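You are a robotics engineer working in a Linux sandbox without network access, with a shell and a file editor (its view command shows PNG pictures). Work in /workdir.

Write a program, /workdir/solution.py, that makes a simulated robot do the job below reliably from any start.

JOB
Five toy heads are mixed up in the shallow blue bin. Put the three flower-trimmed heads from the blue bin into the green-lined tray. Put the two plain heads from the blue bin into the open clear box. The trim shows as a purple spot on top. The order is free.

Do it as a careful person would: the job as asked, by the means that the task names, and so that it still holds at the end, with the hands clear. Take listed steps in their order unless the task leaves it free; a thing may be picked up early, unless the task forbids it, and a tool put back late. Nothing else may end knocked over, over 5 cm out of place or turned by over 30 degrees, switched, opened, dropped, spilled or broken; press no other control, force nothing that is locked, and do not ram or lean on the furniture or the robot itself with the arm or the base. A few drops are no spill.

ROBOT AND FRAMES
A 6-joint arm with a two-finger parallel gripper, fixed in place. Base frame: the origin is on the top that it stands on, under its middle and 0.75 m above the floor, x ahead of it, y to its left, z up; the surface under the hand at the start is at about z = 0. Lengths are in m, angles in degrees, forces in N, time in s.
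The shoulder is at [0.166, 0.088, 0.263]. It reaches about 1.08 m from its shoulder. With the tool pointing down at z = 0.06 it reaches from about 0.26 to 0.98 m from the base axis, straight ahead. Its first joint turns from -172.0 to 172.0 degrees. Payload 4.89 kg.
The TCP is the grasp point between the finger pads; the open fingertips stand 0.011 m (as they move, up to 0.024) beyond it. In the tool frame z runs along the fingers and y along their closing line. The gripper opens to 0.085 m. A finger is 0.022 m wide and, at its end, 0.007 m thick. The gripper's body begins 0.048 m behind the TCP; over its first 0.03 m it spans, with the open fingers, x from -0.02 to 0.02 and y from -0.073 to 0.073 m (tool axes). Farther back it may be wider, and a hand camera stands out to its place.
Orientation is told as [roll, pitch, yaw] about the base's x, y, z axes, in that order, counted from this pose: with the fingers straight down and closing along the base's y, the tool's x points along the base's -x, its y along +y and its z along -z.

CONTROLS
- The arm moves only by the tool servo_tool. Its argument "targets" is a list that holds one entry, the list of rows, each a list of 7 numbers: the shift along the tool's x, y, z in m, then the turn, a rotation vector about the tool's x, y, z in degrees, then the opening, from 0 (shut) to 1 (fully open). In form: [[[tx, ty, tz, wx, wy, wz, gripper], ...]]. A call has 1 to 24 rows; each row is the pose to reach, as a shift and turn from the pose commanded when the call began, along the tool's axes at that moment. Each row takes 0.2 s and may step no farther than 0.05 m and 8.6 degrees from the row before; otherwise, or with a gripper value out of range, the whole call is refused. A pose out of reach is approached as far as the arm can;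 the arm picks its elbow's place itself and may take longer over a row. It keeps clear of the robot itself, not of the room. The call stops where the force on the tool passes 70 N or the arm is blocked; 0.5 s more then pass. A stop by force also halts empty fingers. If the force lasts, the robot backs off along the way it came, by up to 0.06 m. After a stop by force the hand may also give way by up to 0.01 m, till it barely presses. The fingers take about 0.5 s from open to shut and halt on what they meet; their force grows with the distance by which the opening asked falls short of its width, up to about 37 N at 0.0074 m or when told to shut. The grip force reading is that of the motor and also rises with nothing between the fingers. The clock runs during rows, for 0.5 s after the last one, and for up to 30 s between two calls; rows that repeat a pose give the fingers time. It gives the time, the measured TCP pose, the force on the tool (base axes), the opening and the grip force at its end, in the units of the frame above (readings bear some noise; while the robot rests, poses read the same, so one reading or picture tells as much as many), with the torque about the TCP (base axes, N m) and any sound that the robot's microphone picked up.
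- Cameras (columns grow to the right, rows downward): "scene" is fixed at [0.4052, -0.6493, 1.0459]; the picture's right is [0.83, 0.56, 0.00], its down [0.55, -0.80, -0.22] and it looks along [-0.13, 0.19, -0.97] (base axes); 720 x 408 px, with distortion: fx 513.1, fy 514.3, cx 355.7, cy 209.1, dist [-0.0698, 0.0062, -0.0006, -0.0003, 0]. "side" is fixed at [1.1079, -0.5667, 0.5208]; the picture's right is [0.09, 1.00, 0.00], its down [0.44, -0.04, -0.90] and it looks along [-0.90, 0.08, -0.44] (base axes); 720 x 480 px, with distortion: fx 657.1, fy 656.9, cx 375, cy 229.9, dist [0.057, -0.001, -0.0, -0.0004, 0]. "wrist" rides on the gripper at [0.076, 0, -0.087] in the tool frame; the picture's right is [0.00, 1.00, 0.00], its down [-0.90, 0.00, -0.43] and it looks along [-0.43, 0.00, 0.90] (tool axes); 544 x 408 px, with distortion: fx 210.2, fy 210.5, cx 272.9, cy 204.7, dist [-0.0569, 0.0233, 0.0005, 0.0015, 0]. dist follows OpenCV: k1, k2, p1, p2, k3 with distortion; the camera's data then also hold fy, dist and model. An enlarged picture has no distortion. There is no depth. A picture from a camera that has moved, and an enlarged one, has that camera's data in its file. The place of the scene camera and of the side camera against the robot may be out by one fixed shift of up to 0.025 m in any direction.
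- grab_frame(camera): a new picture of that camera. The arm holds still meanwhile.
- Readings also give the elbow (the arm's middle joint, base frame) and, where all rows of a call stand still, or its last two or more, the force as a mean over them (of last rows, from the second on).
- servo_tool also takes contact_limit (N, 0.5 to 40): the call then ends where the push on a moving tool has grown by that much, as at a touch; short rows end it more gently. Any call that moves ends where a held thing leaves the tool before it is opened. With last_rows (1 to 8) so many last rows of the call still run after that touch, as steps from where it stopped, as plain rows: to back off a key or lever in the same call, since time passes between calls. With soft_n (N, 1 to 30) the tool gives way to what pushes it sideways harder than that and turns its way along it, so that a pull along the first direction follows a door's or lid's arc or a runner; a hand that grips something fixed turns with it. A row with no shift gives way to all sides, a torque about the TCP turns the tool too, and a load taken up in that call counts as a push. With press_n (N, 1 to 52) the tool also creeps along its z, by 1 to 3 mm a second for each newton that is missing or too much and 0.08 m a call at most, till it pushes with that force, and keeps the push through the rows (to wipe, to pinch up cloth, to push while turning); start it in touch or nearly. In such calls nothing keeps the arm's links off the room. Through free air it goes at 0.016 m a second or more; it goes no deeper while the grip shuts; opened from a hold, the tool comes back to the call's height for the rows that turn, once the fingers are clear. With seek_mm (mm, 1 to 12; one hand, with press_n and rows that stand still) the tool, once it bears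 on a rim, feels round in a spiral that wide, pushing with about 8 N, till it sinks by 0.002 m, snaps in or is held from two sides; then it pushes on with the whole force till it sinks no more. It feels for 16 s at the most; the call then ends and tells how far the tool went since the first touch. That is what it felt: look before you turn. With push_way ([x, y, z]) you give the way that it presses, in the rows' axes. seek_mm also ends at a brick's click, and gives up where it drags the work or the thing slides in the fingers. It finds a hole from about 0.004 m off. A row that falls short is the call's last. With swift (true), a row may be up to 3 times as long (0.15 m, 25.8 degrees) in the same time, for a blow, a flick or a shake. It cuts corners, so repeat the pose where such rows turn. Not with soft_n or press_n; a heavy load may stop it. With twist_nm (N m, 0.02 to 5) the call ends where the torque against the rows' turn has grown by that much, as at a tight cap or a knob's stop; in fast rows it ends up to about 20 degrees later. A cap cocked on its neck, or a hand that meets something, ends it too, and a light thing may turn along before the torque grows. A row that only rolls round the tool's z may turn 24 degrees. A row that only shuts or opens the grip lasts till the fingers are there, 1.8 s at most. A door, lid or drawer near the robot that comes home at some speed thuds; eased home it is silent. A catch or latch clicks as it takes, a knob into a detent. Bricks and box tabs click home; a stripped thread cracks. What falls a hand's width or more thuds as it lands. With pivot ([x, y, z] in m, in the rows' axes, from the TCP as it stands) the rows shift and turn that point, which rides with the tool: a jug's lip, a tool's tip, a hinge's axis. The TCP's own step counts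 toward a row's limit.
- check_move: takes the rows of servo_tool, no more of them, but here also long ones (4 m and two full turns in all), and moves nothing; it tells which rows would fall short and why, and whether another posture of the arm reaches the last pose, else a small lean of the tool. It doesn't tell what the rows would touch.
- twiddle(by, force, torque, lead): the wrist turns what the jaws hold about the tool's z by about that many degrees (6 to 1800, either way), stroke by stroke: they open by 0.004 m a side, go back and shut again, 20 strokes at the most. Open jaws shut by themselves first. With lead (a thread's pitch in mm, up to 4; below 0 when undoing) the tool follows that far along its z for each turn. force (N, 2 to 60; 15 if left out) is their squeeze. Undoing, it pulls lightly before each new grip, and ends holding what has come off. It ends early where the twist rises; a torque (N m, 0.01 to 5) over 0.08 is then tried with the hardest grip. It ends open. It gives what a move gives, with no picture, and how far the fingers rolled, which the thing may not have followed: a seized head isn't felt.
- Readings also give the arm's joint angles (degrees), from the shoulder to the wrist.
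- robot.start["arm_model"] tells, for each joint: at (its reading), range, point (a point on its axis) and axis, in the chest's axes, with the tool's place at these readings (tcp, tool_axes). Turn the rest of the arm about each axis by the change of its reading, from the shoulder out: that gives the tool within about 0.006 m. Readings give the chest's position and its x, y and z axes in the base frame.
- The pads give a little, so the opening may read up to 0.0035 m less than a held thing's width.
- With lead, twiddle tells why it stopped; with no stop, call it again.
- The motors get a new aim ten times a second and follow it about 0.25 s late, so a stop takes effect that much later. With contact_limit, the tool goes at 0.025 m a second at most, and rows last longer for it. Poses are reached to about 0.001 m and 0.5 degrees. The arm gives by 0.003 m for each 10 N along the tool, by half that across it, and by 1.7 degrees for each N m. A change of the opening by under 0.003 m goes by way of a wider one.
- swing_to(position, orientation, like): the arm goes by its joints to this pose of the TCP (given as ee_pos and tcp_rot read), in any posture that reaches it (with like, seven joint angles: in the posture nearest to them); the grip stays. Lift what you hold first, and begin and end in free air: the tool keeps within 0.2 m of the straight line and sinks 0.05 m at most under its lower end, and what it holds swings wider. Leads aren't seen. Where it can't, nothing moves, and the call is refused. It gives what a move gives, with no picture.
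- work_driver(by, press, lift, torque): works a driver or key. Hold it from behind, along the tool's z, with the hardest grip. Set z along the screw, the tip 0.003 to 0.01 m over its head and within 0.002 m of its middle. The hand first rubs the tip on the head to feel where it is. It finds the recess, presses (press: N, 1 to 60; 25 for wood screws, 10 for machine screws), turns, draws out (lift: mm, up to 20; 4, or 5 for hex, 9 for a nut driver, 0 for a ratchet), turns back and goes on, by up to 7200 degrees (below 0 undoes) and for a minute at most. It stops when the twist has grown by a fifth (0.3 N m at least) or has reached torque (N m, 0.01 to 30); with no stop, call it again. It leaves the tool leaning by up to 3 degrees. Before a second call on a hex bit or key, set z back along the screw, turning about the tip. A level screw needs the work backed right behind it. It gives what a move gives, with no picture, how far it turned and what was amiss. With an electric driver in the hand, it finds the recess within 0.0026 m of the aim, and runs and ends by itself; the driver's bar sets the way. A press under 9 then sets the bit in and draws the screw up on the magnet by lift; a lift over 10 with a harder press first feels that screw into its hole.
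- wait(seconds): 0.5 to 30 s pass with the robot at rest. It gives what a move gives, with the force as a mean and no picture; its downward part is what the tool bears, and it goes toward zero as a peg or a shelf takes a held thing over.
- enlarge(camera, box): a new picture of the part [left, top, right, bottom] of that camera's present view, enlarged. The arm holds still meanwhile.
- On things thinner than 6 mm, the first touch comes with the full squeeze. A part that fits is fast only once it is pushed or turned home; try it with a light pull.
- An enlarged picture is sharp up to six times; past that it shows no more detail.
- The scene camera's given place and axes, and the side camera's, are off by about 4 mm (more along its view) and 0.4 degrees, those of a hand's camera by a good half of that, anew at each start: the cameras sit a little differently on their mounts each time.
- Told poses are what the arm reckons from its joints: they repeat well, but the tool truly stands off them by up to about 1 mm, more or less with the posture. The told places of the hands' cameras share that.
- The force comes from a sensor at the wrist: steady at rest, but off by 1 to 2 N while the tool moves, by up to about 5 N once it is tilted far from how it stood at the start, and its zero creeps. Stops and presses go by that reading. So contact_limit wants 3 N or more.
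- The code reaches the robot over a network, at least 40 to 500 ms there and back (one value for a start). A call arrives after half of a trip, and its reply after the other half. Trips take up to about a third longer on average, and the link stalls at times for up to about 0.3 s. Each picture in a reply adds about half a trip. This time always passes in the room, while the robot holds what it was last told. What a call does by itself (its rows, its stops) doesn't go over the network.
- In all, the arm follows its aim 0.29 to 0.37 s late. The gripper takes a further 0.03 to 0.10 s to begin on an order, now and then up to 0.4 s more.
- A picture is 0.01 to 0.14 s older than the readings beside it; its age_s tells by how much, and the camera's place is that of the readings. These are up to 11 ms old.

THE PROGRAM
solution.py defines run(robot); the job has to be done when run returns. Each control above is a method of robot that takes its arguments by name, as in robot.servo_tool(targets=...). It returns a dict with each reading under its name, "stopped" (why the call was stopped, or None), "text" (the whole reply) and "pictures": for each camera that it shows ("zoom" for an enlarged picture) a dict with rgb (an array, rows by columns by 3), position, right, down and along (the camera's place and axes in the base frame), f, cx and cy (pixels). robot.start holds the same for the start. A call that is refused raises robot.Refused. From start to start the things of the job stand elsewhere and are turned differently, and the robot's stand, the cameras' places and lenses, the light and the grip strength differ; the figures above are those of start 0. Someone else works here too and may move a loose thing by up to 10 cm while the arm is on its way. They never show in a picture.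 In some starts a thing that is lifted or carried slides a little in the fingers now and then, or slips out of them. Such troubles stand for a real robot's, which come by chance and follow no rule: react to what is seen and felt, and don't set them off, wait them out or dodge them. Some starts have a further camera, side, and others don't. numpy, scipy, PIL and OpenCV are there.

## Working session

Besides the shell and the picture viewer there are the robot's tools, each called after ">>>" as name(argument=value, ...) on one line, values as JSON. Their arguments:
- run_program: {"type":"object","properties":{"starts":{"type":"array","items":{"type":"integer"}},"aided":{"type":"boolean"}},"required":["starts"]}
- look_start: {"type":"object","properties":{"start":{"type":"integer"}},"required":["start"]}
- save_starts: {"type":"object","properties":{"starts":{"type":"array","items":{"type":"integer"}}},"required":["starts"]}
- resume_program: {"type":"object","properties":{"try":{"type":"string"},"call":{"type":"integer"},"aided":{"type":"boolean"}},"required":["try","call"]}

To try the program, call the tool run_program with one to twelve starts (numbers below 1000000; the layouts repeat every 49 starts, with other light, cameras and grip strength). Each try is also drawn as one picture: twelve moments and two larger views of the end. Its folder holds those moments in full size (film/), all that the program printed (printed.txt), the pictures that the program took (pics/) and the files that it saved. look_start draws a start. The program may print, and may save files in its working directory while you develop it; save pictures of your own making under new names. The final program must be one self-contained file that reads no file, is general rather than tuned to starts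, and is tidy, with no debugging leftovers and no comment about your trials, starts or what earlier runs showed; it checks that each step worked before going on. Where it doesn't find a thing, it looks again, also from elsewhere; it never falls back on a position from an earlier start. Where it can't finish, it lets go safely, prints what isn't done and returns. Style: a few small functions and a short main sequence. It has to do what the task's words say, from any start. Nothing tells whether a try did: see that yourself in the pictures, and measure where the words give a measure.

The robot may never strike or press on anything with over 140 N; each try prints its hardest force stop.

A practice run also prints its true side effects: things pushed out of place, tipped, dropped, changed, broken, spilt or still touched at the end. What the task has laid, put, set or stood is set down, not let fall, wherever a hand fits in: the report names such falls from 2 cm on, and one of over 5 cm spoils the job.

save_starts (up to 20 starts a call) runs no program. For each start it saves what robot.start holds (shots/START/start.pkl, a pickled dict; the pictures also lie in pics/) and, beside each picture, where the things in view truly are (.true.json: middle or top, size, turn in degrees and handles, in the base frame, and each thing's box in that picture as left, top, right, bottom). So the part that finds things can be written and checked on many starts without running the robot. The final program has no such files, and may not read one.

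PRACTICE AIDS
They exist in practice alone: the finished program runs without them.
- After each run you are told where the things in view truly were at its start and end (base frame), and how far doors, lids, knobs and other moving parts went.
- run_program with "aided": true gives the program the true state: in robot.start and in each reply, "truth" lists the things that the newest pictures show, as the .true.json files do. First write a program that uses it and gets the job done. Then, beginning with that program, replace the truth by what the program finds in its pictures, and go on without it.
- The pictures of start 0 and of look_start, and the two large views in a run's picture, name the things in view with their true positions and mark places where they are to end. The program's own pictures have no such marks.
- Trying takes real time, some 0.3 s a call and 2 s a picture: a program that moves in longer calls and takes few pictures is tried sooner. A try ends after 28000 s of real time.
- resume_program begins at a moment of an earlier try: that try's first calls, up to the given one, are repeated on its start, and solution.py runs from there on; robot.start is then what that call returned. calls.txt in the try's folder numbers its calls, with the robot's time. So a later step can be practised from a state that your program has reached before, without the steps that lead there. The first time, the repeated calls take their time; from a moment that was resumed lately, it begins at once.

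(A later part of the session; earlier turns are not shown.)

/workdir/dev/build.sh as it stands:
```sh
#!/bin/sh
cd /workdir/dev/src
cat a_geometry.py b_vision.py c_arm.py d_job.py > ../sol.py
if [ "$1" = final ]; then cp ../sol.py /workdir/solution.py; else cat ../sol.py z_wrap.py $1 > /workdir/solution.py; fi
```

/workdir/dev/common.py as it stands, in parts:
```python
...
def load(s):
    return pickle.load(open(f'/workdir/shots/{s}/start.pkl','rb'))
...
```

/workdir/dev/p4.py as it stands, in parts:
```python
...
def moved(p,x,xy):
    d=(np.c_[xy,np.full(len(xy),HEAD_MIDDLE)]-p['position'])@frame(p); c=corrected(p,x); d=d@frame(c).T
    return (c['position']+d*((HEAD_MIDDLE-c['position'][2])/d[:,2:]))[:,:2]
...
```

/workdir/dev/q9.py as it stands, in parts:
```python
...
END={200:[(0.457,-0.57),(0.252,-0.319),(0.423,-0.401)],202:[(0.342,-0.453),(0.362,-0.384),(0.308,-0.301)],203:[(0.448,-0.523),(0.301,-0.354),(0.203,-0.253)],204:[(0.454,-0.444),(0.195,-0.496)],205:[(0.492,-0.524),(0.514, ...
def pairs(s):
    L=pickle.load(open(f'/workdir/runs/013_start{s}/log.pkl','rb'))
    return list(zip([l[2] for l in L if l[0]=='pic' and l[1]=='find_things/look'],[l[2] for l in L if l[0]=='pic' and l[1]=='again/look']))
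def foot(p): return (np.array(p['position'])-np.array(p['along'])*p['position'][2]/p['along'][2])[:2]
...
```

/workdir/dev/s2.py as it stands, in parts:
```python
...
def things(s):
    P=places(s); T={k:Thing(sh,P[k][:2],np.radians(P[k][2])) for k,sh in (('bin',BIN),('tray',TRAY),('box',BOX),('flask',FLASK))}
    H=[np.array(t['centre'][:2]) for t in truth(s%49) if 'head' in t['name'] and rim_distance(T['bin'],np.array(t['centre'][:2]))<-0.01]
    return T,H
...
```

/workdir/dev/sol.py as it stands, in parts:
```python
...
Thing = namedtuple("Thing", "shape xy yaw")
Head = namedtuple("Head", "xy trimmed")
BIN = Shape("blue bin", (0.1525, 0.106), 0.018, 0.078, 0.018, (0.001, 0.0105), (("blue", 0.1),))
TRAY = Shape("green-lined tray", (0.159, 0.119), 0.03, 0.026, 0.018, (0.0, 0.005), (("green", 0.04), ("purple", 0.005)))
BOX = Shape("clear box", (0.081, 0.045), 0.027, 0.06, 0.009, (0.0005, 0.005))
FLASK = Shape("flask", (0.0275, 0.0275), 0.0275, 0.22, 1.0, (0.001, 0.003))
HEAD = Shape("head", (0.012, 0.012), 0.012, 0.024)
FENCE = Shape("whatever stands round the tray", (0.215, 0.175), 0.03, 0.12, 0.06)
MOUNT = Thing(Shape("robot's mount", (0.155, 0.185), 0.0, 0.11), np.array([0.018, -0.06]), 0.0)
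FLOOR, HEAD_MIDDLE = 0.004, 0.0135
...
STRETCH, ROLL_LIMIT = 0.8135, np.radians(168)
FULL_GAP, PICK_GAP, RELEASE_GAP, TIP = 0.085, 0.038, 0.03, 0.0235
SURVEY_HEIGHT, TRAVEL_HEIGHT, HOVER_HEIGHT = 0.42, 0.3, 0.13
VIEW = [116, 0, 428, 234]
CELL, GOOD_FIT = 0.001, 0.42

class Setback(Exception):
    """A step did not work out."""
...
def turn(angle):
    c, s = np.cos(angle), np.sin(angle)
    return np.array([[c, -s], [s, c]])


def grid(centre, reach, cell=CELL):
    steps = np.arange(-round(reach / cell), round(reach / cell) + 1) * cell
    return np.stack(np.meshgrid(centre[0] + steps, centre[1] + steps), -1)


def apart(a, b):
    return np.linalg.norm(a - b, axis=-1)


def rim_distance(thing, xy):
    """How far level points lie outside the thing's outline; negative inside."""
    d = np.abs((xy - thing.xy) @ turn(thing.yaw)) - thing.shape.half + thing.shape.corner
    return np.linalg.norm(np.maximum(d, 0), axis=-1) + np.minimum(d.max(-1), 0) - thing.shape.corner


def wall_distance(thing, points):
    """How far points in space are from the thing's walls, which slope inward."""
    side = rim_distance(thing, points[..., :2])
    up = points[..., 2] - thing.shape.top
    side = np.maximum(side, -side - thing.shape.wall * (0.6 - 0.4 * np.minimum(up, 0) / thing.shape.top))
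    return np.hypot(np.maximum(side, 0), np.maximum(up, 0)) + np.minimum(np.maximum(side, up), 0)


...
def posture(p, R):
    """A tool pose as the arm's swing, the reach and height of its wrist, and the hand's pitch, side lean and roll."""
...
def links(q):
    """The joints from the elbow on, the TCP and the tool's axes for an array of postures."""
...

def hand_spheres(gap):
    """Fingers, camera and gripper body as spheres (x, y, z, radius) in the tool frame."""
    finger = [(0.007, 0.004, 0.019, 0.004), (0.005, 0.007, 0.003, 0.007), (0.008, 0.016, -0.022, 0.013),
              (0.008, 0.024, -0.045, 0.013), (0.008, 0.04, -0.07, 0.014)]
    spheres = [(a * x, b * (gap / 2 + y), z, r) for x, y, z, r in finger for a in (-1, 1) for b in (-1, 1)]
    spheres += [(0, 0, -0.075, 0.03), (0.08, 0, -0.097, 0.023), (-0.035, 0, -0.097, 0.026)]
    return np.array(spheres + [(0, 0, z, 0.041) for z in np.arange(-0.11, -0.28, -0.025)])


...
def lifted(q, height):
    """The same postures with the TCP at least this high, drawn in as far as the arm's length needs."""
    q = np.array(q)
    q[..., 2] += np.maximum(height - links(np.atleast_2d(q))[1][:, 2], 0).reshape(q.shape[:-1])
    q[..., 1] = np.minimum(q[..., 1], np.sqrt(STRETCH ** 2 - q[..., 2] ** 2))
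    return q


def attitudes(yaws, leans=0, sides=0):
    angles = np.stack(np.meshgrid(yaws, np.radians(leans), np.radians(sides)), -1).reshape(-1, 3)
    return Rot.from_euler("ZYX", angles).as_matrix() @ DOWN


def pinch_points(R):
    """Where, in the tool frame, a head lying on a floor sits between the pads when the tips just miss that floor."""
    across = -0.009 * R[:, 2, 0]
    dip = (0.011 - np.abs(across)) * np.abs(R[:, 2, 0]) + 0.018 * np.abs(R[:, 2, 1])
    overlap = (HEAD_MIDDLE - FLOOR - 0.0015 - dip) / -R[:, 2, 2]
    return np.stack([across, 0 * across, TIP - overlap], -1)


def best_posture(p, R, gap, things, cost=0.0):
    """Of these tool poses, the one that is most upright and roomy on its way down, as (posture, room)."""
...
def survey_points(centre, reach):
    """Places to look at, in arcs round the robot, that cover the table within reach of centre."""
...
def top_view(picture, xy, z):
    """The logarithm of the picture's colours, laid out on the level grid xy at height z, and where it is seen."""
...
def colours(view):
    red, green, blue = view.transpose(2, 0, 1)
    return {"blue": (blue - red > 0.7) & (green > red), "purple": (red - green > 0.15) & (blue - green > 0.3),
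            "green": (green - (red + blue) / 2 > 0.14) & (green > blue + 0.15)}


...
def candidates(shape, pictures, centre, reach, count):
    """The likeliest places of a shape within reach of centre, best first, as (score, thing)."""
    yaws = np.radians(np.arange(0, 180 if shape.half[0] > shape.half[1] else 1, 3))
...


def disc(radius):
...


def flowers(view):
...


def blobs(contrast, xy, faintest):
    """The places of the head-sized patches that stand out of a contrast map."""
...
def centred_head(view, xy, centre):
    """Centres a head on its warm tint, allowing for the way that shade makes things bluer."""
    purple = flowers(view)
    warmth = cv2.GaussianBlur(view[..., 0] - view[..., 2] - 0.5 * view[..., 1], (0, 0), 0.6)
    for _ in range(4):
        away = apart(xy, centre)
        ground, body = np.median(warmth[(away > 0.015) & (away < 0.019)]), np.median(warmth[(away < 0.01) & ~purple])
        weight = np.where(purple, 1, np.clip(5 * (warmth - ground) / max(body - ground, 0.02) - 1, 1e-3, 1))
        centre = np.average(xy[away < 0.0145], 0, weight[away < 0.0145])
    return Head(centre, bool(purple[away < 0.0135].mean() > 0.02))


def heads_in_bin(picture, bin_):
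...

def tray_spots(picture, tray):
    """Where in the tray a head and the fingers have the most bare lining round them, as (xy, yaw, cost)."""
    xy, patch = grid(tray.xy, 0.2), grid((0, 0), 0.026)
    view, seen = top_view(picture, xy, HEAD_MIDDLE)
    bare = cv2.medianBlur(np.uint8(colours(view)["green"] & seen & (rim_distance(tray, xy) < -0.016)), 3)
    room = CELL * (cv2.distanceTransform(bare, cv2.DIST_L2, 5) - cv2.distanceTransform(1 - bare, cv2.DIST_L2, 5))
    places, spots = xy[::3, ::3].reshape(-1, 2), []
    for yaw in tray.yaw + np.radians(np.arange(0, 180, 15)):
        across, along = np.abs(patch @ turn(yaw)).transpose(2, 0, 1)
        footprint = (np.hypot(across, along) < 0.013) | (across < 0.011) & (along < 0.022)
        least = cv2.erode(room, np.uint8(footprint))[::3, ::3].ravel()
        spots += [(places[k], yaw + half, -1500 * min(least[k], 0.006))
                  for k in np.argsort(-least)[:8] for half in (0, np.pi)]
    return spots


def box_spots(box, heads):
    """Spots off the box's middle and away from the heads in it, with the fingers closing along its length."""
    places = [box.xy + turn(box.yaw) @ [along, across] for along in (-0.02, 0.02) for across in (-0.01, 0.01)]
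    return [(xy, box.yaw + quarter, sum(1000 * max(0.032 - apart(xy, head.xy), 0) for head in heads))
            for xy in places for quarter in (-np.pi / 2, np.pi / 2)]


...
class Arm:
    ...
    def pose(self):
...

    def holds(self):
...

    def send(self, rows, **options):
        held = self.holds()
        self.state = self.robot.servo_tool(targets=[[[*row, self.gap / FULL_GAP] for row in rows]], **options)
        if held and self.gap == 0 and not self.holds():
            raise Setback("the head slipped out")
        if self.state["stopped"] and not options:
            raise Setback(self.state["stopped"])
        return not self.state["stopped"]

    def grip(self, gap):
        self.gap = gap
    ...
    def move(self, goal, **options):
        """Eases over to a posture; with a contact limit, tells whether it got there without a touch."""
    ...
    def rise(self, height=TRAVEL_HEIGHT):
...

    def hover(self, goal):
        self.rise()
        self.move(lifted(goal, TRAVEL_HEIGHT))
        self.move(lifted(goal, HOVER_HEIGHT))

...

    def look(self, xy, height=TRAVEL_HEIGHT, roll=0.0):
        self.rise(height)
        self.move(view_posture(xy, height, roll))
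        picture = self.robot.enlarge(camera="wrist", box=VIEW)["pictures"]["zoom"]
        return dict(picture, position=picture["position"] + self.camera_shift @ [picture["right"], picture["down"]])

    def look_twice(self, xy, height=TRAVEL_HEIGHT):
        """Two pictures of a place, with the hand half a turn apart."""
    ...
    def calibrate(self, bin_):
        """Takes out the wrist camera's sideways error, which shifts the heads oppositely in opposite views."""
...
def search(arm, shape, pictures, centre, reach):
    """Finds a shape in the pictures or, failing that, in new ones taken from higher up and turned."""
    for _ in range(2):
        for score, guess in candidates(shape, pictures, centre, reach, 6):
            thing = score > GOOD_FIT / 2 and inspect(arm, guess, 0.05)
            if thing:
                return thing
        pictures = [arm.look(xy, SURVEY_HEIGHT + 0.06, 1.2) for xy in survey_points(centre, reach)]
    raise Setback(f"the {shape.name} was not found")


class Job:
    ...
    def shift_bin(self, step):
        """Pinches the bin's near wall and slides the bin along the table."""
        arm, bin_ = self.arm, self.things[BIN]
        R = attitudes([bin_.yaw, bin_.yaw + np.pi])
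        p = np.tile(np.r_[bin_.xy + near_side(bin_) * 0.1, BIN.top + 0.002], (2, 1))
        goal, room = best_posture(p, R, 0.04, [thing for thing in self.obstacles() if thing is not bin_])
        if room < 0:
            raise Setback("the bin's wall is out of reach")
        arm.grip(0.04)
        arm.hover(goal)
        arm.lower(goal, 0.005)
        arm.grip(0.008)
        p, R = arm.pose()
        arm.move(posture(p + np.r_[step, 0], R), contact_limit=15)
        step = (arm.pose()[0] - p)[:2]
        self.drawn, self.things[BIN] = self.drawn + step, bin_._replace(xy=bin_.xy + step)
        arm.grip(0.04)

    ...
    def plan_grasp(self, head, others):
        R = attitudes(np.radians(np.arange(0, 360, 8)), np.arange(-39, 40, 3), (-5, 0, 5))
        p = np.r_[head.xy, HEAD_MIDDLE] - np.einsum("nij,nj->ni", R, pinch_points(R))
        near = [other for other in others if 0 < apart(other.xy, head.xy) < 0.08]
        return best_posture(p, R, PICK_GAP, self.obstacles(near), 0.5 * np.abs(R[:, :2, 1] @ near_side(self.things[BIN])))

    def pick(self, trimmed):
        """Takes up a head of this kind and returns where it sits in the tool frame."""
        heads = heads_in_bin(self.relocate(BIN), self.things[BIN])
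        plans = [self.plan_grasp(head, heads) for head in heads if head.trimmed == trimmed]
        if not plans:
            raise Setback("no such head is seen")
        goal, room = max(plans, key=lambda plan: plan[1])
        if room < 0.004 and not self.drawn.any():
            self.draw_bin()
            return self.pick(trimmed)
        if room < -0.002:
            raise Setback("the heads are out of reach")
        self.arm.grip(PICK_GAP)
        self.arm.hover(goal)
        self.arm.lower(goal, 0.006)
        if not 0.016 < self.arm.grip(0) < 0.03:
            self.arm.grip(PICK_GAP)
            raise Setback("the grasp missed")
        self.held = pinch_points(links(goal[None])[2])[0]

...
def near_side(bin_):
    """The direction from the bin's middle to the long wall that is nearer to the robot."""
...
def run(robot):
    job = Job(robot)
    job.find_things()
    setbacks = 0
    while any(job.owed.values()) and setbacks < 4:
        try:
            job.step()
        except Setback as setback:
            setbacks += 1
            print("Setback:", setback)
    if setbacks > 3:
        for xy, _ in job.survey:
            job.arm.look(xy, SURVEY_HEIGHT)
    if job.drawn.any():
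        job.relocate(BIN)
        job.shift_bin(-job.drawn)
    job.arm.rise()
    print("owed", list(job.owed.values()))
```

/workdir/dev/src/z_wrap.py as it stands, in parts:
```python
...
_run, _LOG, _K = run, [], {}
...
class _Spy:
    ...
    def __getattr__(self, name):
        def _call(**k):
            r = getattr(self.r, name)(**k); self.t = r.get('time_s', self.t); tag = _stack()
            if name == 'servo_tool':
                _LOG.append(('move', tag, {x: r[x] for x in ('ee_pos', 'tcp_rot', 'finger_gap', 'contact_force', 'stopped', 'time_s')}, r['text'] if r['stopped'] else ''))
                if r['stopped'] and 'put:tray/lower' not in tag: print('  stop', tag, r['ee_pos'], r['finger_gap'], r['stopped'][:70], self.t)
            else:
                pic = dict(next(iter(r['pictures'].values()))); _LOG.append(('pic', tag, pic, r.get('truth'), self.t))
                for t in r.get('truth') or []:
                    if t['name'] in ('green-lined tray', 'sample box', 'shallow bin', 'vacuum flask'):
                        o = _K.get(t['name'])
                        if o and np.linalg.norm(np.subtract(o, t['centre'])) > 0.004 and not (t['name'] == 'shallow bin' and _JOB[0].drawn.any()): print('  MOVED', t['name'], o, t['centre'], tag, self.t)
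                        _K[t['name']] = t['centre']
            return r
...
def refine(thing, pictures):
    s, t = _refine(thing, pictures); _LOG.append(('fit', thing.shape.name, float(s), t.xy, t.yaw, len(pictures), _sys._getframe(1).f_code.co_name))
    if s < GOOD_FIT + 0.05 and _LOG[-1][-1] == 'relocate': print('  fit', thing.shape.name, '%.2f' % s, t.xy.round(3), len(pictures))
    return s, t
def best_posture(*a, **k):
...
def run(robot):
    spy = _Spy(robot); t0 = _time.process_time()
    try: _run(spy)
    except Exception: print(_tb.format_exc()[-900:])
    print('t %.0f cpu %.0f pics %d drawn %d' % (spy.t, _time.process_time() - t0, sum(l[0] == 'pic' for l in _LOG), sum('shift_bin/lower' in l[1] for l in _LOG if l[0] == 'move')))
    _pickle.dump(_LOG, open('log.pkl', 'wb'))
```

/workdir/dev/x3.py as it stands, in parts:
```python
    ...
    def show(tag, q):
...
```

View /workdir/dev/d.png

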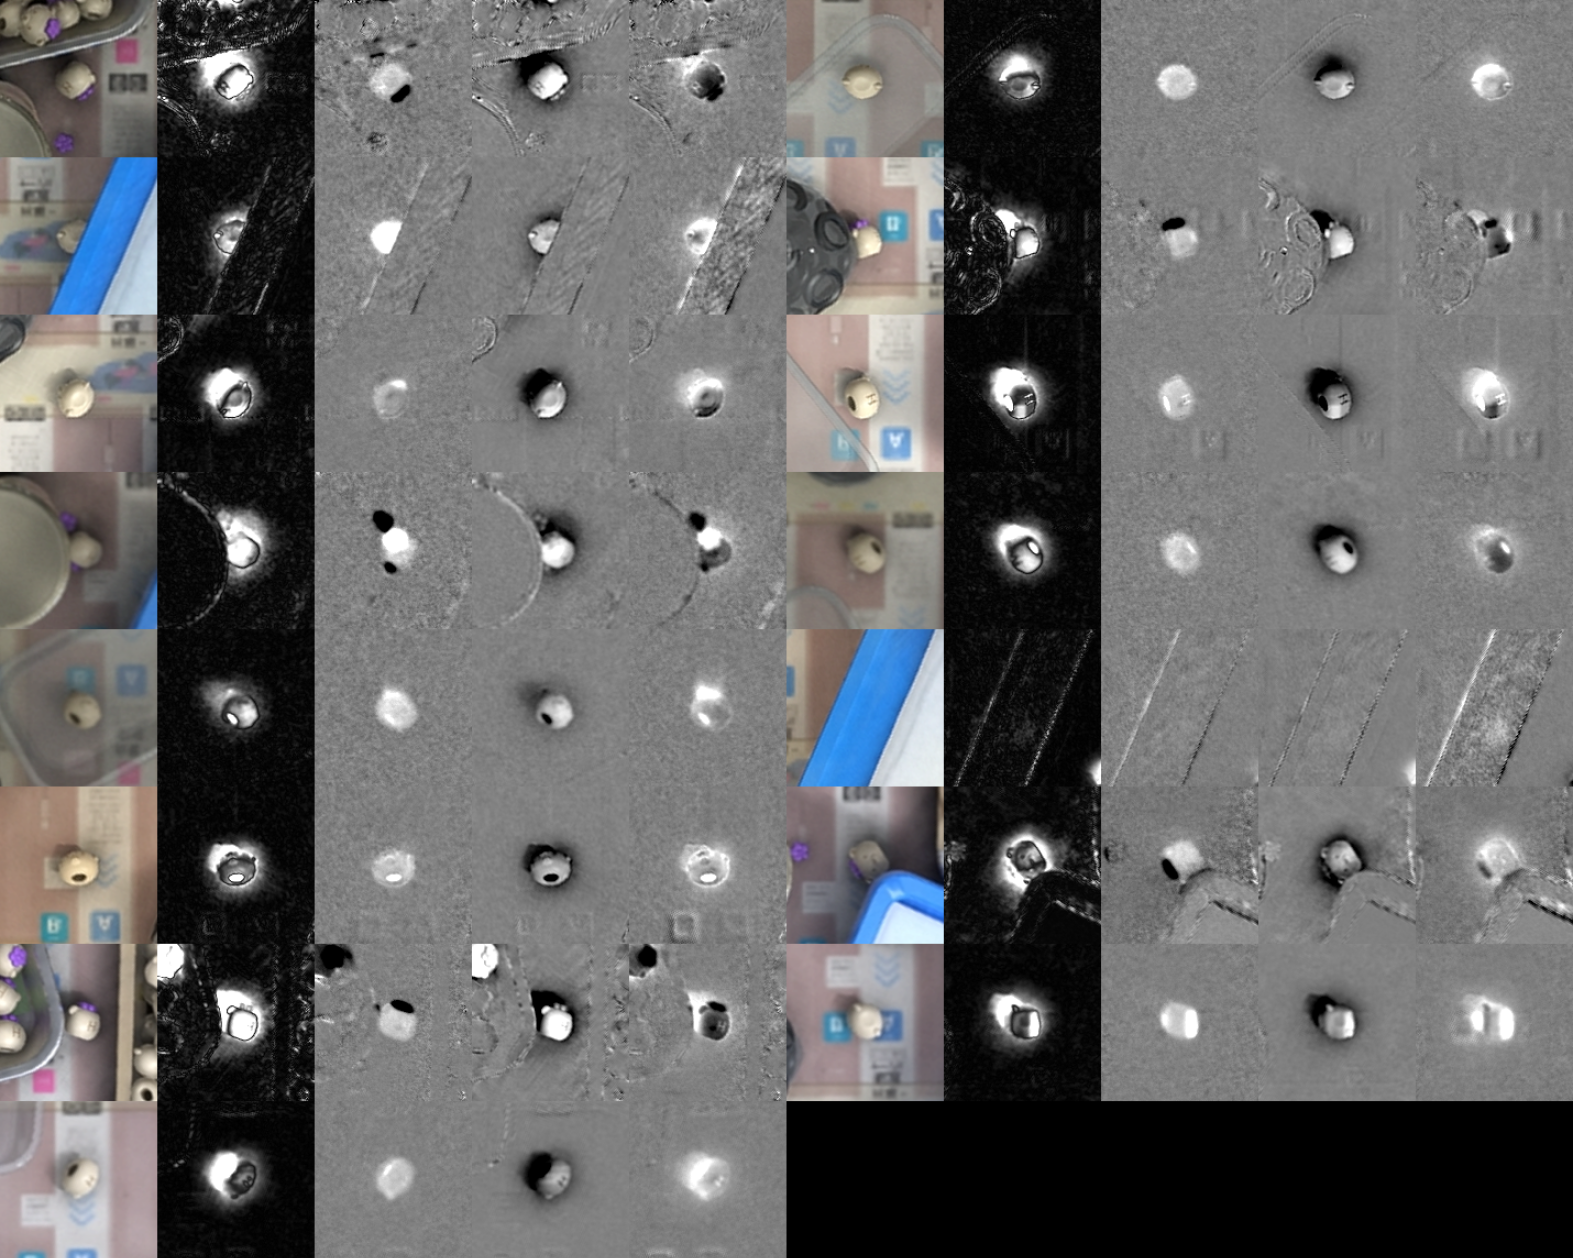

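```bash
cd /workdir/dev/src; python3 - <<'E'
s=open('b_vision.py').read()
i=s.index('def tray_spots')
s=s[:i]+'''def new_heads(before, after, centre, reach):
    """The heads that show in the later of two pictures of a place, as lone patches turned yellower or brighter."""
    xy = grid(centre, reach)
    (old, seen_before), (new, seen) = top_view(before, xy, HEAD_MIDDLE), top_view(after, xy, HEAD_MIDDLE)
    seen &= seen_before & ~colours(old)["blue"] & ~colours(new)["blue"]
    change = cv2.GaussianBlur(new - old - np.median((new - old)[seen], 0), (0, 0), 0.8)
    contrast = np.maximum(change[..., 1] - change[..., 2], 0.4 * change.min(-1))
    contrast = np.clip(np.where(flowers(new) & ~flowers(old), 1, contrast), 0, 0.12) * seen
    contrast -= cv2.medianBlur(np.uint8(contrast * 2000), 51) / 2000
    return [Head(place, False) for place in blobs(np.maximum(contrast, 0), xy, 0.028)]


'''+s[i:]
open('b_vision.py','w').write(s)
E
../build.sh x_drop.py; cd ..; cat > q10.py <<'E'
from q9 import *
from s2 import things
import sol
END[201]=[]
sc=[]
def blobs2(contrast, xy, faintest):
    body = cv2.morphologyEx(contrast.astype(np.float32), cv2.MORPH_OPEN, np.uint8(disc(0.005) > 0))
    response, places = cv2.filter2D(np.minimum(body, 3 * faintest), -1, disc(0.011)), []; sc.clear()
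    while response.max() > faintest*0.6:
        places.append(xy[np.unravel_index(response.argmax(), response.shape)]); sc.append(response.max())
        response[apart(xy, places[-1]) < 0.019] = 0
    return places
sol.blobs=blobs2
for s,E in END.items():
    T,H=things(s); hit={e:[] for e in E}; false=[]
    for a,b in pairs(s):
        c=foot(a)
        for h,v in zip(new_heads(a,b,c,0.22),list(sc)):
            e=min(E,key=lambda e:apart(h.xy,np.array(e))) if E else None
            if e and apart(h.xy,np.array(e))<0.015: hit[e].append('%.0f(%.0f)'%(apart(h.xy,np.array(e))*1000,v*1000))
            elif rim_distance(T['tray'],h.xy)>0.003 and rim_distance(T['bin'],h.xy)>-0.012: false.append('%s(%.0f) b%.0f t%.0f'%(h.xy.round(2),v*1000,rim_distance(T['bin'],h.xy)*1000,rim_distance(T['tray'],h.xy)*1000))
    print(s,[' '.join(v) for v in hit.values()],'\n    false',false)
for d in sorted(glob.glob('/workdir/runs/01[012]_*')):
    L=pickle.load(open(d+'/log.pkl','rb')); P=[l[2] for l in L if l[0]=='pic' and 'put:box/relocate' in l[1]]; f=[l for l in L if l[0]=='fit' and 'box' in l[1]][-1]; b=Thing(BOX,f[3],f[4])
    out=[]
    for p in P[1:]:
        F=new_heads(P[0],p,b.xy,0.12); out.append([round(float(v)*1000)*(1 if rim_distance(b,h.xy)<0 else -1) for h,v in zip(F,sc)])
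    print(d[-5:],out,end='; ')
E
python3 q10.py
```

```text
200 ['2(79) 7(83) 13(21)', '0(81)', '4(84) 4(84) 15(25) 8(76)'] 
    false ['[0.65 0.01](41) b199 t624', '[ 0.44 -0.41](21) b1 t172', '[ 0.13 -0.6 ](84) b361 t132', '[ 0.14 -0.59](57) b343 t123', '[ 0.12 -0.58](29) b360 t143', '[ 0.15 -0.6 ](29) b344 t112', '[ 0.4 -0.4](19) b30 t172', '[ 0.84 -0.05](32) b305 t656', '[ 1.03 -0.24](84) b395 t644', '[ 1.01 -0.24](27) b377 t628', '[ 1.04 -0.23](26) b413 t663', '[ 0.89 -0.54](31) b234 t396', '[ 1.06 -0.72](70) b466 t559', '[ 1.07 -0.71](24) b469 t570', '[ 1.22 -0.43](66) b537 t740', '[ 1.24 -0.42](32) b556 t760']
202 ['3(71) 5(23) 5(60)', '3(30) 1(56)', '2(48) 1(44)'] 
    false ['[0.64 0.  ](35) b195 t620', '[ 0.12 -0.6 ](84) b370 t142', '[ 0.14 -0.6 ](49) b351 t125', '[ 0.12 -0.58](34) b361 t145', '[ 0.1  -0.61](18) b389 t153', '[ 0.84 -0.05](25) b302 t655', '[ 1.03 -0.25](70) b389 t638', '[ 1.01 -0.25](18) b372 t622', '[ 0.89 -0.55](32) b235 t392', '[ 1.05 -0.72](59) b463 t556', '[ 1.22 -0.44](52) b534 t734', '[ 0.97 -0.28](17) b324 t573']
203 ['4(83) 3(76)', '2(79) 1(76)', ''] 
    false ['[ 0.29 -0.36](24) b121 t191', '[ 0.13 -0.6 ](72) b356 t129', '[ 0.15 -0.6 ](21) b338 t111', '[ 0.44 -0.54](32) b54 t45', '[ 1.03 -0.24](78) b398 t647', '[ 1.03 -0.26](18) b389 t635', '[ 1.04 -0.23](18) b413 t664', '[ 0.77 -0.71](41) b272 t274', '[ 0.89 -0.54](35) b237 t399', '[ 0.67 -1.08](25) b585 t306', '[ 0.86 -0.96](25) b538 t427', '[ 1.22 -0.43](43) b539 t741']
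204 ['7(63) 5(81)', '3(58) 2(61)'] 
    false ['[ 0.43 -0.43](20) b11 t152', '[ 0.14 -0.59](84) b350 t124', '[ 0.16 -0.59](27) b331 t110', '[ 1.03 -0.25](83) b392 t641', '[ 1.03 -0.27](28) b385 t631', '[ 0.77 -0.71](30) b274 t275', '[ 0.67 -1.08](25) b582 t305', '[ 1.24 -0.43](47) b561 t763']
205 ['8(57)', '3(81) 2(76)', '5(80) 3(83) 1(80)', '1(72)'] 
    false ['[ 0.37 -0.47](17) b94 t89', '[ 0.15 -0.6 ](84) b340 t113', '[ 0.15 -0.58](26) b331 t117', '[ 0.51 -0.61](18) b83 t14', '[ 1.03 -0.24](84) b393 t642', '[ 1.03 -0.23](55) b406 t658', '[ 1.02 -0.23](27) b388 t641', '[ 1.02 -0.26](22) b378 t625', '[ 0.77 -0.71](25) b275 t274', '[ 0.89 -0.56](17) b241 t391', '[ 0.2  -0.99](84) b553 t133', '[ 0.05 -0.95](24) b616 t194', '[ 0.15 -0.94](19) b539 t109', '[ 0.2  -0.97](18) b534 t114', '[ 0.67 -1.08](24) b584 t307', '[ 0.86 -0.96](22) b537 t424', '[ 1.22 -0.42](39) b538 t743', '[ 1.24 -0.42](37) b562 t766']
201 [] 
    false ['[ 0.86 -0.05](48) b85 t275', '[ 0.82 -0.25](29) b48 t121', '[ 0.93 -0.12](76) b-7 t284', '[ 1.05 -0.13](71) b-2 t380', '[ 1.03 -0.12](19) b-2 t368', '[ 0.92 -0.12](73) b-4 t282', '[ 0.84 -0.35](62) b-7 t93', '[ 0.96 -0.45](54) b24 t187', '[ 0.82 -0.34](30) b12 t81', '[ 0.94 -0.42](72) b1 t168', '[ 0.98 -0.42](26) b-8 t209', '[ 1.06 -0.71](60) b278 t402', '[ 1.07 -0.7 ](18) b266 t402', '[ 1.03 -0.41](81) b1 t262', '[ 1.04 -0.4 ](79) b1 t270', '[ 1.08 -0.28](76) b1 t339', '[ 0.95 -0.43](76) b13 t182', '[ 1.08 -0.3 ](76) b3 t326', '[ 1.05 -0.38](72) b2 t280', '[ 1.12 -0.63](71) b215 t400', '[ 1.07 -0.32](70) b3 t314', '[ 1.06 -0.34](68) b3 t302', '[ 1.06 -0.36](68) b2 t290', '[ 1.12 -0.28](64) b38 t375', '[ 1.11 -0.32](64) b40 t351', '[ 1.09 -0.37](64) b40 t322', '[ 1.08 -0.39](62) b40 t313', '[ 1.1  -0.35](62) b39 t335', '[ 1.08 -0.41](60) b40 t305', '[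 1.12 -0.3 ](60) b40 t364', '[ 0.94 -0.43](55) b11 t165', '[ 0.97 -0.44](43) b13 t201', '[ 1.03 -0.43](20) b-1 t253', '[ 1.12 -0.66](20) b244 t418', '[ 0.99 -0.45](18) b13 t219', '[ 1.12 -0.19](84) b-1 t415', '[ 1.12 -0.21](77) b3 t402', '[ 1.03 -0.44](74) b7 t257', '[ 1.11 -0.22](73) b4 t388', '[ 1.04 -0.41](73) b4 t266', '[ 1.09 -0.29](71) b5 t337', '[ 1.05 -0.39](70) b4 t274', '[ 1.1  -0.25](70) b5 t366', '[ 1.15 -0.16](68) b24 t453', '[ 1.17 -0.19](66) b44 t454', '[ 1.08 -0.31](65) b6 t325', '[ 1.05 -0.37](64) b5 t285', '[ 1.06 -0.35](63) b6 t297', '[ 1.07 -0.34](62) b6 t308', '[ 1.14 -0.25](61) b44 t408', '[ 1.16 -0.21](59) b43 t439', '[ 1.09 -0.28](56) b8 t352', '[ 1.13 -0.15](54) b12 t441', '[ 1.15 -0.22](53) b42 t424', '[ 1.16 -0.17](38) b38 t461', '[ 1.14 -0.27](24) b47 t398', '[ 1.12 -0.24](24) b17 t386', '[ 1.13 -0.2 ](20) b17 t422', '[ 1.02 -0.42](19) b-9 t249']
rt100 [[69], [68], [78, 68]]; rt101 [[81], [81], [82, 82]]; rt102 [[81], [78], [79, 79]]; rt103 [[78], [78], [78, 72]]; rt104 [[81], [82], [82, 82]]; rt105 [[82], [82], [82, 80]]; rt106 [[76], [72], [83, 69]]; rt107 [[40], [42], [50, 44]]; rt108 [[78], [79], [78, 77]]; rt109 [[77], [76], [81, 75, 18]]; rt110 [[80], [81], [80, 71]]; rt111 [[82], [81], [82, 81]]; rt112 [[80], [80], [76, 65]]; rt113 [[80], [78], [80, 78]]; rt114 [[80], [80], [80, 76]]; rt115 [[82], [82], [81, 81, 17]]; 10126 [[83], [82], [83, 79]]; t1117 [[72], [71], [78, 75]]; t2118 [[82], [82], [82, 81]]; t3119 [[81, 17], [81], [80, 80]]; t4120 [[80], [80], [81, 78]]; t5121 [[82], [81], [82, 78]]; t6122 [[83], [83], [83, 49]]; t7123 [[81], [79], [79, 79]]; t8124 [[74], [78], [78, 74]]; t9125 [[81], [81], [81, 81]]; 
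```

```bash
cd /workdir/dev/src; python3 - <<'E'
s=open('b_vision.py').read()
s=s.replace('''    contrast = np.maximum(change[..., 1] - change[..., 2], 0.4 * change.min(-1))
    contrast = np.clip(np.where(flowers(new) & ~flowers(old), 1, contrast), 0, 0.12) * seen
    contrast -= cv2.medianBlur(np.uint8(contrast * 2000), 51) / 2000
    return [Head(place, False) for place in blobs(np.maximum(contrast, 0), xy, 0.028)]
''','''    purple = flowers(new) & ~flowers(old)
    contrast = np.where(purple, 1, np.maximum(change[..., 1] - change[..., 2], 0.4 * change.min(-1)))
    contrast = np.clip(contrast, 0, 0.12) * seen
    contrast = np.maximum(contrast - cv2.medianBlur(np.uint8(contrast * 2000), 51) / 2000, 0)
    return [Head(place, purple[apart(xy, place) < 0.0135].mean() > 0.02) for place in blobs(contrast, xy, 0.028)]
''')
s=s.replace("return Head(centre, bool(purple[away < 0.0135].mean() > 0.02))","return Head(centre, purple[away < 0.0135].mean() > 0.02)")
i=s.index('def box_spots')
s=s[:i]+'''def open_spots(holder, heads):
    """Spots just off a holder's middle and away from the heads in it, with the fingers closing along its length."""
    places = [holder.xy + turn(holder.yaw) @ [along, across] for along in (-0.019, 0.019) for across in (-0.01, 0.01)]
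    return [(xy, holder.yaw + quarter, sum(1000 * max(0.032 - apart(xy, head.xy), 0) for head in heads))
            for xy in places for quarter in (-np.pi / 2, np.pi / 2)]


'''
open('b_vision.py','w').write(s)
s=open('a_geometry.py').read()
s=s.replace('''def wall_distance(''','''def near_side(thing):
    """The direction from a thing's middle to the long wall that is nearer to the robot."""
    normal = turn(thing.yaw)[:, 1]
    return -normal * np.sign(normal @ thing.xy)


def wall_distance(''')
open('a_geometry.py','w').write(s)
s=open('c_arm.py').read()
s=s.replace('''        self.state = self.robot.servo_tool(targets=[[[*row, self.gap / FULL_GAP] for row in rows]], **options)
''','''        try:
            self.state = self.robot.servo_tool(targets=[[[*row, self.gap / FULL_GAP] for row in rows]], **options)
        except self.robot.Refused as refusal:
            raise Setback(str(refusal)) from refusal
''')
i=s.index('    def hover('); j=s.index('    def look(')
s=s[:i]+'''    def reach_down(self, goal, slack):
        """Comes over a posture from above, feels its way down and makes sure that it ends within slack of it."""
        self.rise()
        self.move(lifted(goal, TRAVEL_HEIGHT))
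        self.move(lifted(goal, HOVER_HEIGHT))
        self.move(goal, contact_limit=4.5)
        if apart(self.pose()[0], tool_pose(goal)[0]) > slack:
            raise Setback("something was in the way")

'''+s[j:]
open('c_arm.py','w').write(s)
s=open('a_geometry.py').read()
s=s.replace('''def hand_spheres(''','''def tool_pose(q):
    _, p, R = links(q[None])
    return p[0], R[0]


def hand_spheres(''')
open('a_geometry.py','w').write(s)
s=open('z_wrap.py').read()
s=s.replace("'put:tray/lower' not in tag","'reach_down' not in tag").replace("'shift_bin/lower' in l[1] for l in _LOG if l[0] == 'move'","l[1].endswith('shift_bin/move/send') for l in _LOG if l[0] == 'move'")
s=s.replace("""    if s < GOOD_FIT + 0.05 and _LOG[-1][-1] == 'relocate': print('  fit', thing.shape.name, '%.2f' % s, t.xy.round(3), len(pictures))\n""","")
open('z_wrap.py','w').write(s)
E
cat > d_job.py <<'E'
# ---------------------------------------------------------------- the job

def inspect(arm, guess):
    """The thing as a close look from two sides shows it near the guess, or None."""
    pictures = arm.look_twice(guess.xy, max(TRAVEL_HEIGHT, guess.shape.top + 0.15))
    score, thing = candidates(guess.shape, pictures, guess.xy, 0.05, 2)[0]
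    return thing if score > GOOD_FIT else None


def search(arm, shape, pictures, centre, reach):
    """Finds a shape in the pictures or, failing that, in new ones taken from higher up and turned."""
    for again in (False, True):
        if again:
            pictures = [arm.look(xy, SURVEY_HEIGHT + 0.06, 1.2) for xy in survey_points(centre, reach)]
        for score, guess in candidates(shape, pictures, centre, reach, 6):
            thing = score > GOOD_FIT / 2 and inspect(arm, guess)
            if thing:
                return thing
    raise Setback(f"the {shape.name} was not found")


def attempt(step, *args):
    try:
        step(*args)
        return True
    except Setback as setback:
        print("Setback:", setback)
        return False


class Job:
    def __init__(self, robot):
        self.arm, self.things = Arm(robot), {}
        self.owed = {TRAY: 3, BOX: 2}
        self.survey, self.empty_box = [], None
        self.bound_for, self.pinch = None, None
        self.plain_places, self.tried = [], []
        self.drawn, self.last_seen = np.zeros(2), np.zeros(2)

    def find(self, shape, pictures, centre, reach):
        self.things[shape] = search(self.arm, shape, pictures, centre, reach)

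    def find_things(self):
        self.find(BIN, [self.arm.robot.start["pictures"]["scene"]], np.array([0.55, 0.0]), 0.7)
        centre = self.things[BIN].xy
        self.arm.calibrate(self.things[BIN])
        self.survey = [(xy, self.arm.look(xy, SURVEY_HEIGHT)) for xy in survey_points(centre, 0.47)]
        pictures = [picture for _, picture in self.survey]
        attempt(self.find, FLASK, pictures, centre, 0.5)
        self.find(TRAY, pictures, centre, 0.55)
        self.find(BOX, pictures, centre, 0.55)
        self.empty_box = self.look_at(BOX)

    def look_at(self, shape):
        """Takes a picture of a thing from above and notes its place, following it if it has been moved."""
        for _ in range(3):
            aim = self.things[shape].xy
            picture = self.arm.look(aim)
            score, thing = candidates(shape, [picture], aim, 0.12, 3)[0]
            if score > GOOD_FIT and apart(thing.xy, aim) < 0.015:
                self.things[shape] = thing
                return picture
            self.find(shape, [picture], aim, 0.25)
        raise Setback(f"the {shape.name} cannot be made out")

    def arrivals(self, shape, before):
        """The heads in a holder that an earlier picture of it does not show."""
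        after, holder = self.look_at(shape), self.things[shape]
        heads = new_heads(before, after, holder.xy, np.hypot(*shape.half) + 0.03)
        return [head for head in heads if rim_distance(holder, head.xy) < -0.008]

    def obstacles(self, heads=(), without=None):
        things = [thing for shape, thing in self.things.items() if shape is not without]
        return [MOUNT, *things, *(Thing(HEAD, head.xy, 0.0) for head in heads)]

    def plan(self, p, R, gap, things, cost):
        """The best of these tool poses, shunning what has been tried in vain."""
        for place, axes in self.tried:
            cost = cost + 4 * (apart(p, place) < 0.025) * (R[:, :, 1] @ axes[:, 1]) ** 2
        return best_posture(p, R, gap, things, cost)

    def shift_bin(self, step):
        """Pinches the bin's near wall, slides the bin along the table and sees that it has followed."""
        arm, bin_ = self.arm, self.things[BIN]
        p = np.tile(np.r_[bin_.xy + near_side(bin_) * 0.1, BIN.top + 0.002], (2, 1))
        goal, room = best_posture(p, attitudes([bin_.yaw, bin_.yaw + np.pi]), 0.04, self.obstacles(without=BIN))
        if room < 0:
            raise Setback("the bin's wall is out of reach")
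        arm.grip(0.04)
        arm.reach_down(goal, 0.005)
        arm.grip(0.008)
        p, R = arm.pose()
        arm.move(posture(p + np.r_[step, 0], R), contact_limit=15)
        arm.grip(0.04)
        self.things[BIN] = bin_._replace(xy=bin_.xy + step)
        self.look_at(BIN)
        self.drawn = self.drawn + self.things[BIN].xy - bin_.xy
        if apart(self.things[BIN].xy, bin_.xy + step) > 0.012:
            raise Setback("the bin did not follow")

    def draw_bin(self):
        """Draws a far-off bin a little nearer, if its neighbours leave room for that."""
        bin_ = self.things[BIN]
        xy = grid(bin_.xy, 0.25, 0.003)
        taken = xy[np.min([rim_distance(thing, xy) for thing in self.obstacles(without=BIN)], 0) < 0.006]
        for length in np.arange(0.043, 0.015, -0.005):
            step = near_side(bin_) * length
            if np.linalg.norm(bin_.xy) > 0.95 and (rim_distance(bin_, taken - step) > 0).all():
                self.shift_bin(step)
                return True
        return False

    def return_bin(self):
        if np.linalg.norm(self.drawn) > 0.012:
            self.look_at(BIN)
            self.shift_bin(-self.drawn)

    def bin_heads(self):
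        """The heads in the bin. If too many look plain, the one away from the plain ones' places lies on its trim."""
        picture, bin_ = self.look_at(BIN), self.things[BIN]
        heads = heads_in_bin(picture, bin_)
        trimmed, plain = [head for head in heads if head.trimmed], [head for head in heads if not head.trimmed]
        plain.sort(key=lambda head: min((apart(head.xy - bin_.xy, xy) for xy in self.plain_places), default=0))
        while len(plain) > self.owed[BOX] and len(trimmed) < self.owed[TRAY]:
            trimmed.append(plain.pop()._replace(trimmed=True))
        self.plain_places = [head.xy - bin_.xy for head in plain]
        return trimmed * (self.owed[TRAY] > 0) + plain * (self.owed[BOX] > 0)

    def stray_head(self):
        """Looks over the table again, beginning where a head was last held, for one that was not there before."""
        self.arm.grip(FULL_GAP)
        for xy, before in sorted(self.survey, key=lambda view: apart(view[0], self.last_seen)):
            for head in new_heads(before, self.arm.look(xy, SURVEY_HEIGHT), xy, 0.25):
                if all(rim_distance(thing, head.xy) > -0.008 for thing in self.things.values()):
                    self.last_seen = head.xy
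                    return head._replace(trimmed=self.owed[TRAY] > 0 and (head.trimmed or not self.owed[BOX]))
        return None

    def plan_grasp(self, head, heads, height, gap):
        R = attitudes(np.radians(np.arange(0, 360, 8)), np.arange(-39, 40, 3), (-5, 0, 5))
        p = np.r_[head.xy, height] - np.einsum("nij,nj->ni", R, pinch_points(R))
        things = self.obstacles(other for other in heads if 0 < apart(other.xy, head.xy) < 0.08)
        return self.plan(p, R, gap, things, 0.5 * np.abs(R[:, :2, 1] @ near_side(self.things[BIN])))

    def grasp(self, head, goal, room, gap):
        if room < -0.003:
            raise Setback("the head is out of reach")
        self.tried.append(tool_pose(goal))
        self.arm.grip(gap)
        self.arm.reach_down(goal, 0.006)
        if not 0.016 < self.arm.grip(0) < 0.03:
            self.arm.grip(gap)
            raise Setback("the grasp missed")
        self.tried.pop()
        self.bound_for, self.pinch = TRAY if head.trimmed else BOX, pinch_points(tool_pose(goal)[1][None])[0]

    def take_from_bin(self, heads):
        """Grasps the handiest head, trimmed ones first, or else draws the bin nearer."""
        def merit(head, room):
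            return room > -0.003, -sum(apart(place[:2], head.xy) < 0.025 for place, _ in self.tried), head.trimmed, room

        plans = [(head, *self.plan_grasp(head, heads, HEAD_MIDDLE, PICK_GAP)) for head in heads]
        if min(room for _, _, room in plans) > 0.004 or not self.draw_bin():
            self.grasp(*max(plans, key=lambda plan: merit(plan[0], plan[2])), PICK_GAP)

    def take_from_table(self):
        head = self.stray_head()
        if head is None:
            raise Setback("a head is missing")
        self.grasp(head, *self.plan_grasp(head, [], HEAD_MIDDLE - FLOOR, STRAY_GAP), STRAY_GAP)

    def set_down(self, spots, things):
        R = np.array([attitudes(yaw, np.arange(-20, 21, 5), (-7, 0, 7)) for _, yaw, _ in spots])
        p = np.array([np.r_[xy, HEAD_MIDDLE] for xy, _, _ in spots])[:, None] - R @ self.pinch
        cost = np.repeat([cost for _, _, cost in spots], R.shape[1])
        goal, room = self.plan(p.reshape(-1, 3), R.reshape(-1, 3, 3), RELEASE_GAP, things, cost)
        if room < -0.003:
            raise Setback("there is no room to set the head down")
        self.tried.append(tool_pose(goal))
        self.arm.reach_down(goal, 0.015)
        self.arm.grip(RELEASE_GAP)
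        self.tried.pop()

    def put_in_tray(self):
        before, tray = self.look_at(TRAY), self.things[TRAY]
        self.set_down(tray_spots(before, tray), self.obstacles(without=TRAY) + [tray._replace(shape=FENCE)])
        if not self.arrivals(TRAY, before):
            raise Setback("the head does not show in the tray")
        self.owed[TRAY] -= 1

    def count_box(self):
        heads = self.arrivals(BOX, self.empty_box)
        self.owed[BOX] = max(2 - len(heads), 0)
        return heads

    def put_in_box(self):
        heads = self.count_box()
        self.set_down(open_spots(self.things[BOX], heads), self.obstacles(heads))
        if len(self.count_box()) <= len(heads):
            raise Setback("the head does not show in the box")

    def put_back(self):
        heads = self.bin_heads()
        self.set_down(open_spots(self.things[BIN], heads), self.obstacles(heads))

    def advance(self):
        """Does the next thing that is due: delivers the head in the hand, or fetches one."""
        if self.arm.holds():
            try:
                self.put_in_tray() if self.bound_for is TRAY else self.put_in_box()
            finally:
                self.last_seen = self.arm.pose()[0][:2]
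            return
        heads = self.bin_heads()
        if heads:
            self.take_from_bin(heads)
            return
        self.return_bin()
        self.count_box()
        if any(self.owed.values()):
            self.take_from_table()


def run(robot):
    job = Job(robot)
    setbacks = 0 if attempt(job.find_things) else PATIENCE
    while any(job.owed.values()) and setbacks < PATIENCE:
        setbacks += not attempt(job.advance)
    for _ in range(3):
        if job.arm.holds():
            attempt(job.put_back)
        else:
            attempt(job.return_bin)
    attempt(job.arm.rise)
    missing = [f"{count} head(s) not seen in the {shape.name}" for shape, count in job.owed.items() if count]
    print("Not done: " + "; ".join(missing) if missing else "All five heads are sorted.")
E
sed -i 's/^FULL_GAP, PICK_GAP, RELEASE_GAP, TIP = 0.085, 0.038, 0.03, 0.0235/FULL_GAP, STRAY_GAP, PICK_GAP, RELEASE_GAP, TIP = 0.085, 0.046, 0.038, 0.03, 0.0235/; s/^CELL, GOOD_FIT = 0.001, 0.42/CELL, GOOD_FIT, PATIENCE = 0.001, 0.42, 8/' a_geometry.py
../build.sh; cd ..; cat > q11.py <<'E'
import time,sys,pickle
from sol import *
from common import *
worst={}
for d in sorted(glob.glob('/workdir/runs/01[012]_*')):
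    L=pickle.load(open(d+'/log.pkl','rb')); out=[]; TP=[]
    for i,l in enumerate(L):
        if l[0]=='fit' and l[6]=='relocate':
            sh={s.name:s for s in(BIN,TRAY,BOX)}[l[1]]; pic=L[i-1][2]
            if sh is TRAY: TP.append((pic,Thing(sh,l[3],l[4])))
            if len(out)%3==0 or sh is BOX:
                t0=time.time(); F=candidates(sh,[pic],l[3],0.12,3); w=worst.setdefault(sh.name,[1,0,0,0])
                w[0]=min(w[0],F[0][0]); w[1]=max(w[1],F[1][0]); w[2]=max(w[2],apart(F[0][1].xy,l[3])); w[3]=max(w[3],time.time()-t0)
            out.append(0)
    print(d[-5:],[len([h for h in new_heads(a,b,t.xy,0.23) if rim_distance(t,h.xy)<-0.008]) for (a,_),(b,t) in zip(TP,TP[1:])],end='; ')
print(); print({k:np.round(v,3) for k,v in worst.items()})
E
python3 q11.py
```

```text
rt100 [1, 0, 1, 0, 1]; rt101 [1, 0, 2, 0, 1]; rt102 [1, 0, 1, 1, 1]; rt103 [4, 0, 1, 0, 1]; rt104 [2, 0, 2, 0, 2]; rt105 [1, 0, 1, 0, 1]; rt106 [1, 0, 1, 0, 2]; rt107 [2, 0, 2, 0, 1]; rt108 [1, 0, 2, 0, 1]; rt109 [1, 0, 1, 0, 2]; rt110 [5, 0, 1, 0, 2]; rt111 [1, 0, 2, 0, 1]; rt112 [1, 0, 1, 0, 1]; rt113 [1, 0, 1, 0, 4]; rt114 [4, 0, 1, 0, 1]; rt115 [1, 0, 1, 0, 6]; 10126 [2, 0, 1, 0, 1]; t1117 [2, 0, 1, 0, 1]; t2118 [1, 0, 1, 0, 3]; t3119 [4, 0, 2, 0, 1]; t4120 [1, 0, 2, 0, 1]; t5121 [1, 0, 2, 0, 0, 1]; t6122 [1, 0, 8, 0, 1]; t7123 [3, 0, 2, 0, 1]; t8124 [0, 4, 0, 1, 0, 1]; t9125 [1, 0, 2, 0, 0, 1]; 
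{'blue bin': array([0.664, 0.584, 0.007, 1.152]), 'green-lined tray': array([0.689, 0.437, 0.008, 1.26 ]), 'clear box': array([0.417, 0.507, 0.096, 0.409])}
```

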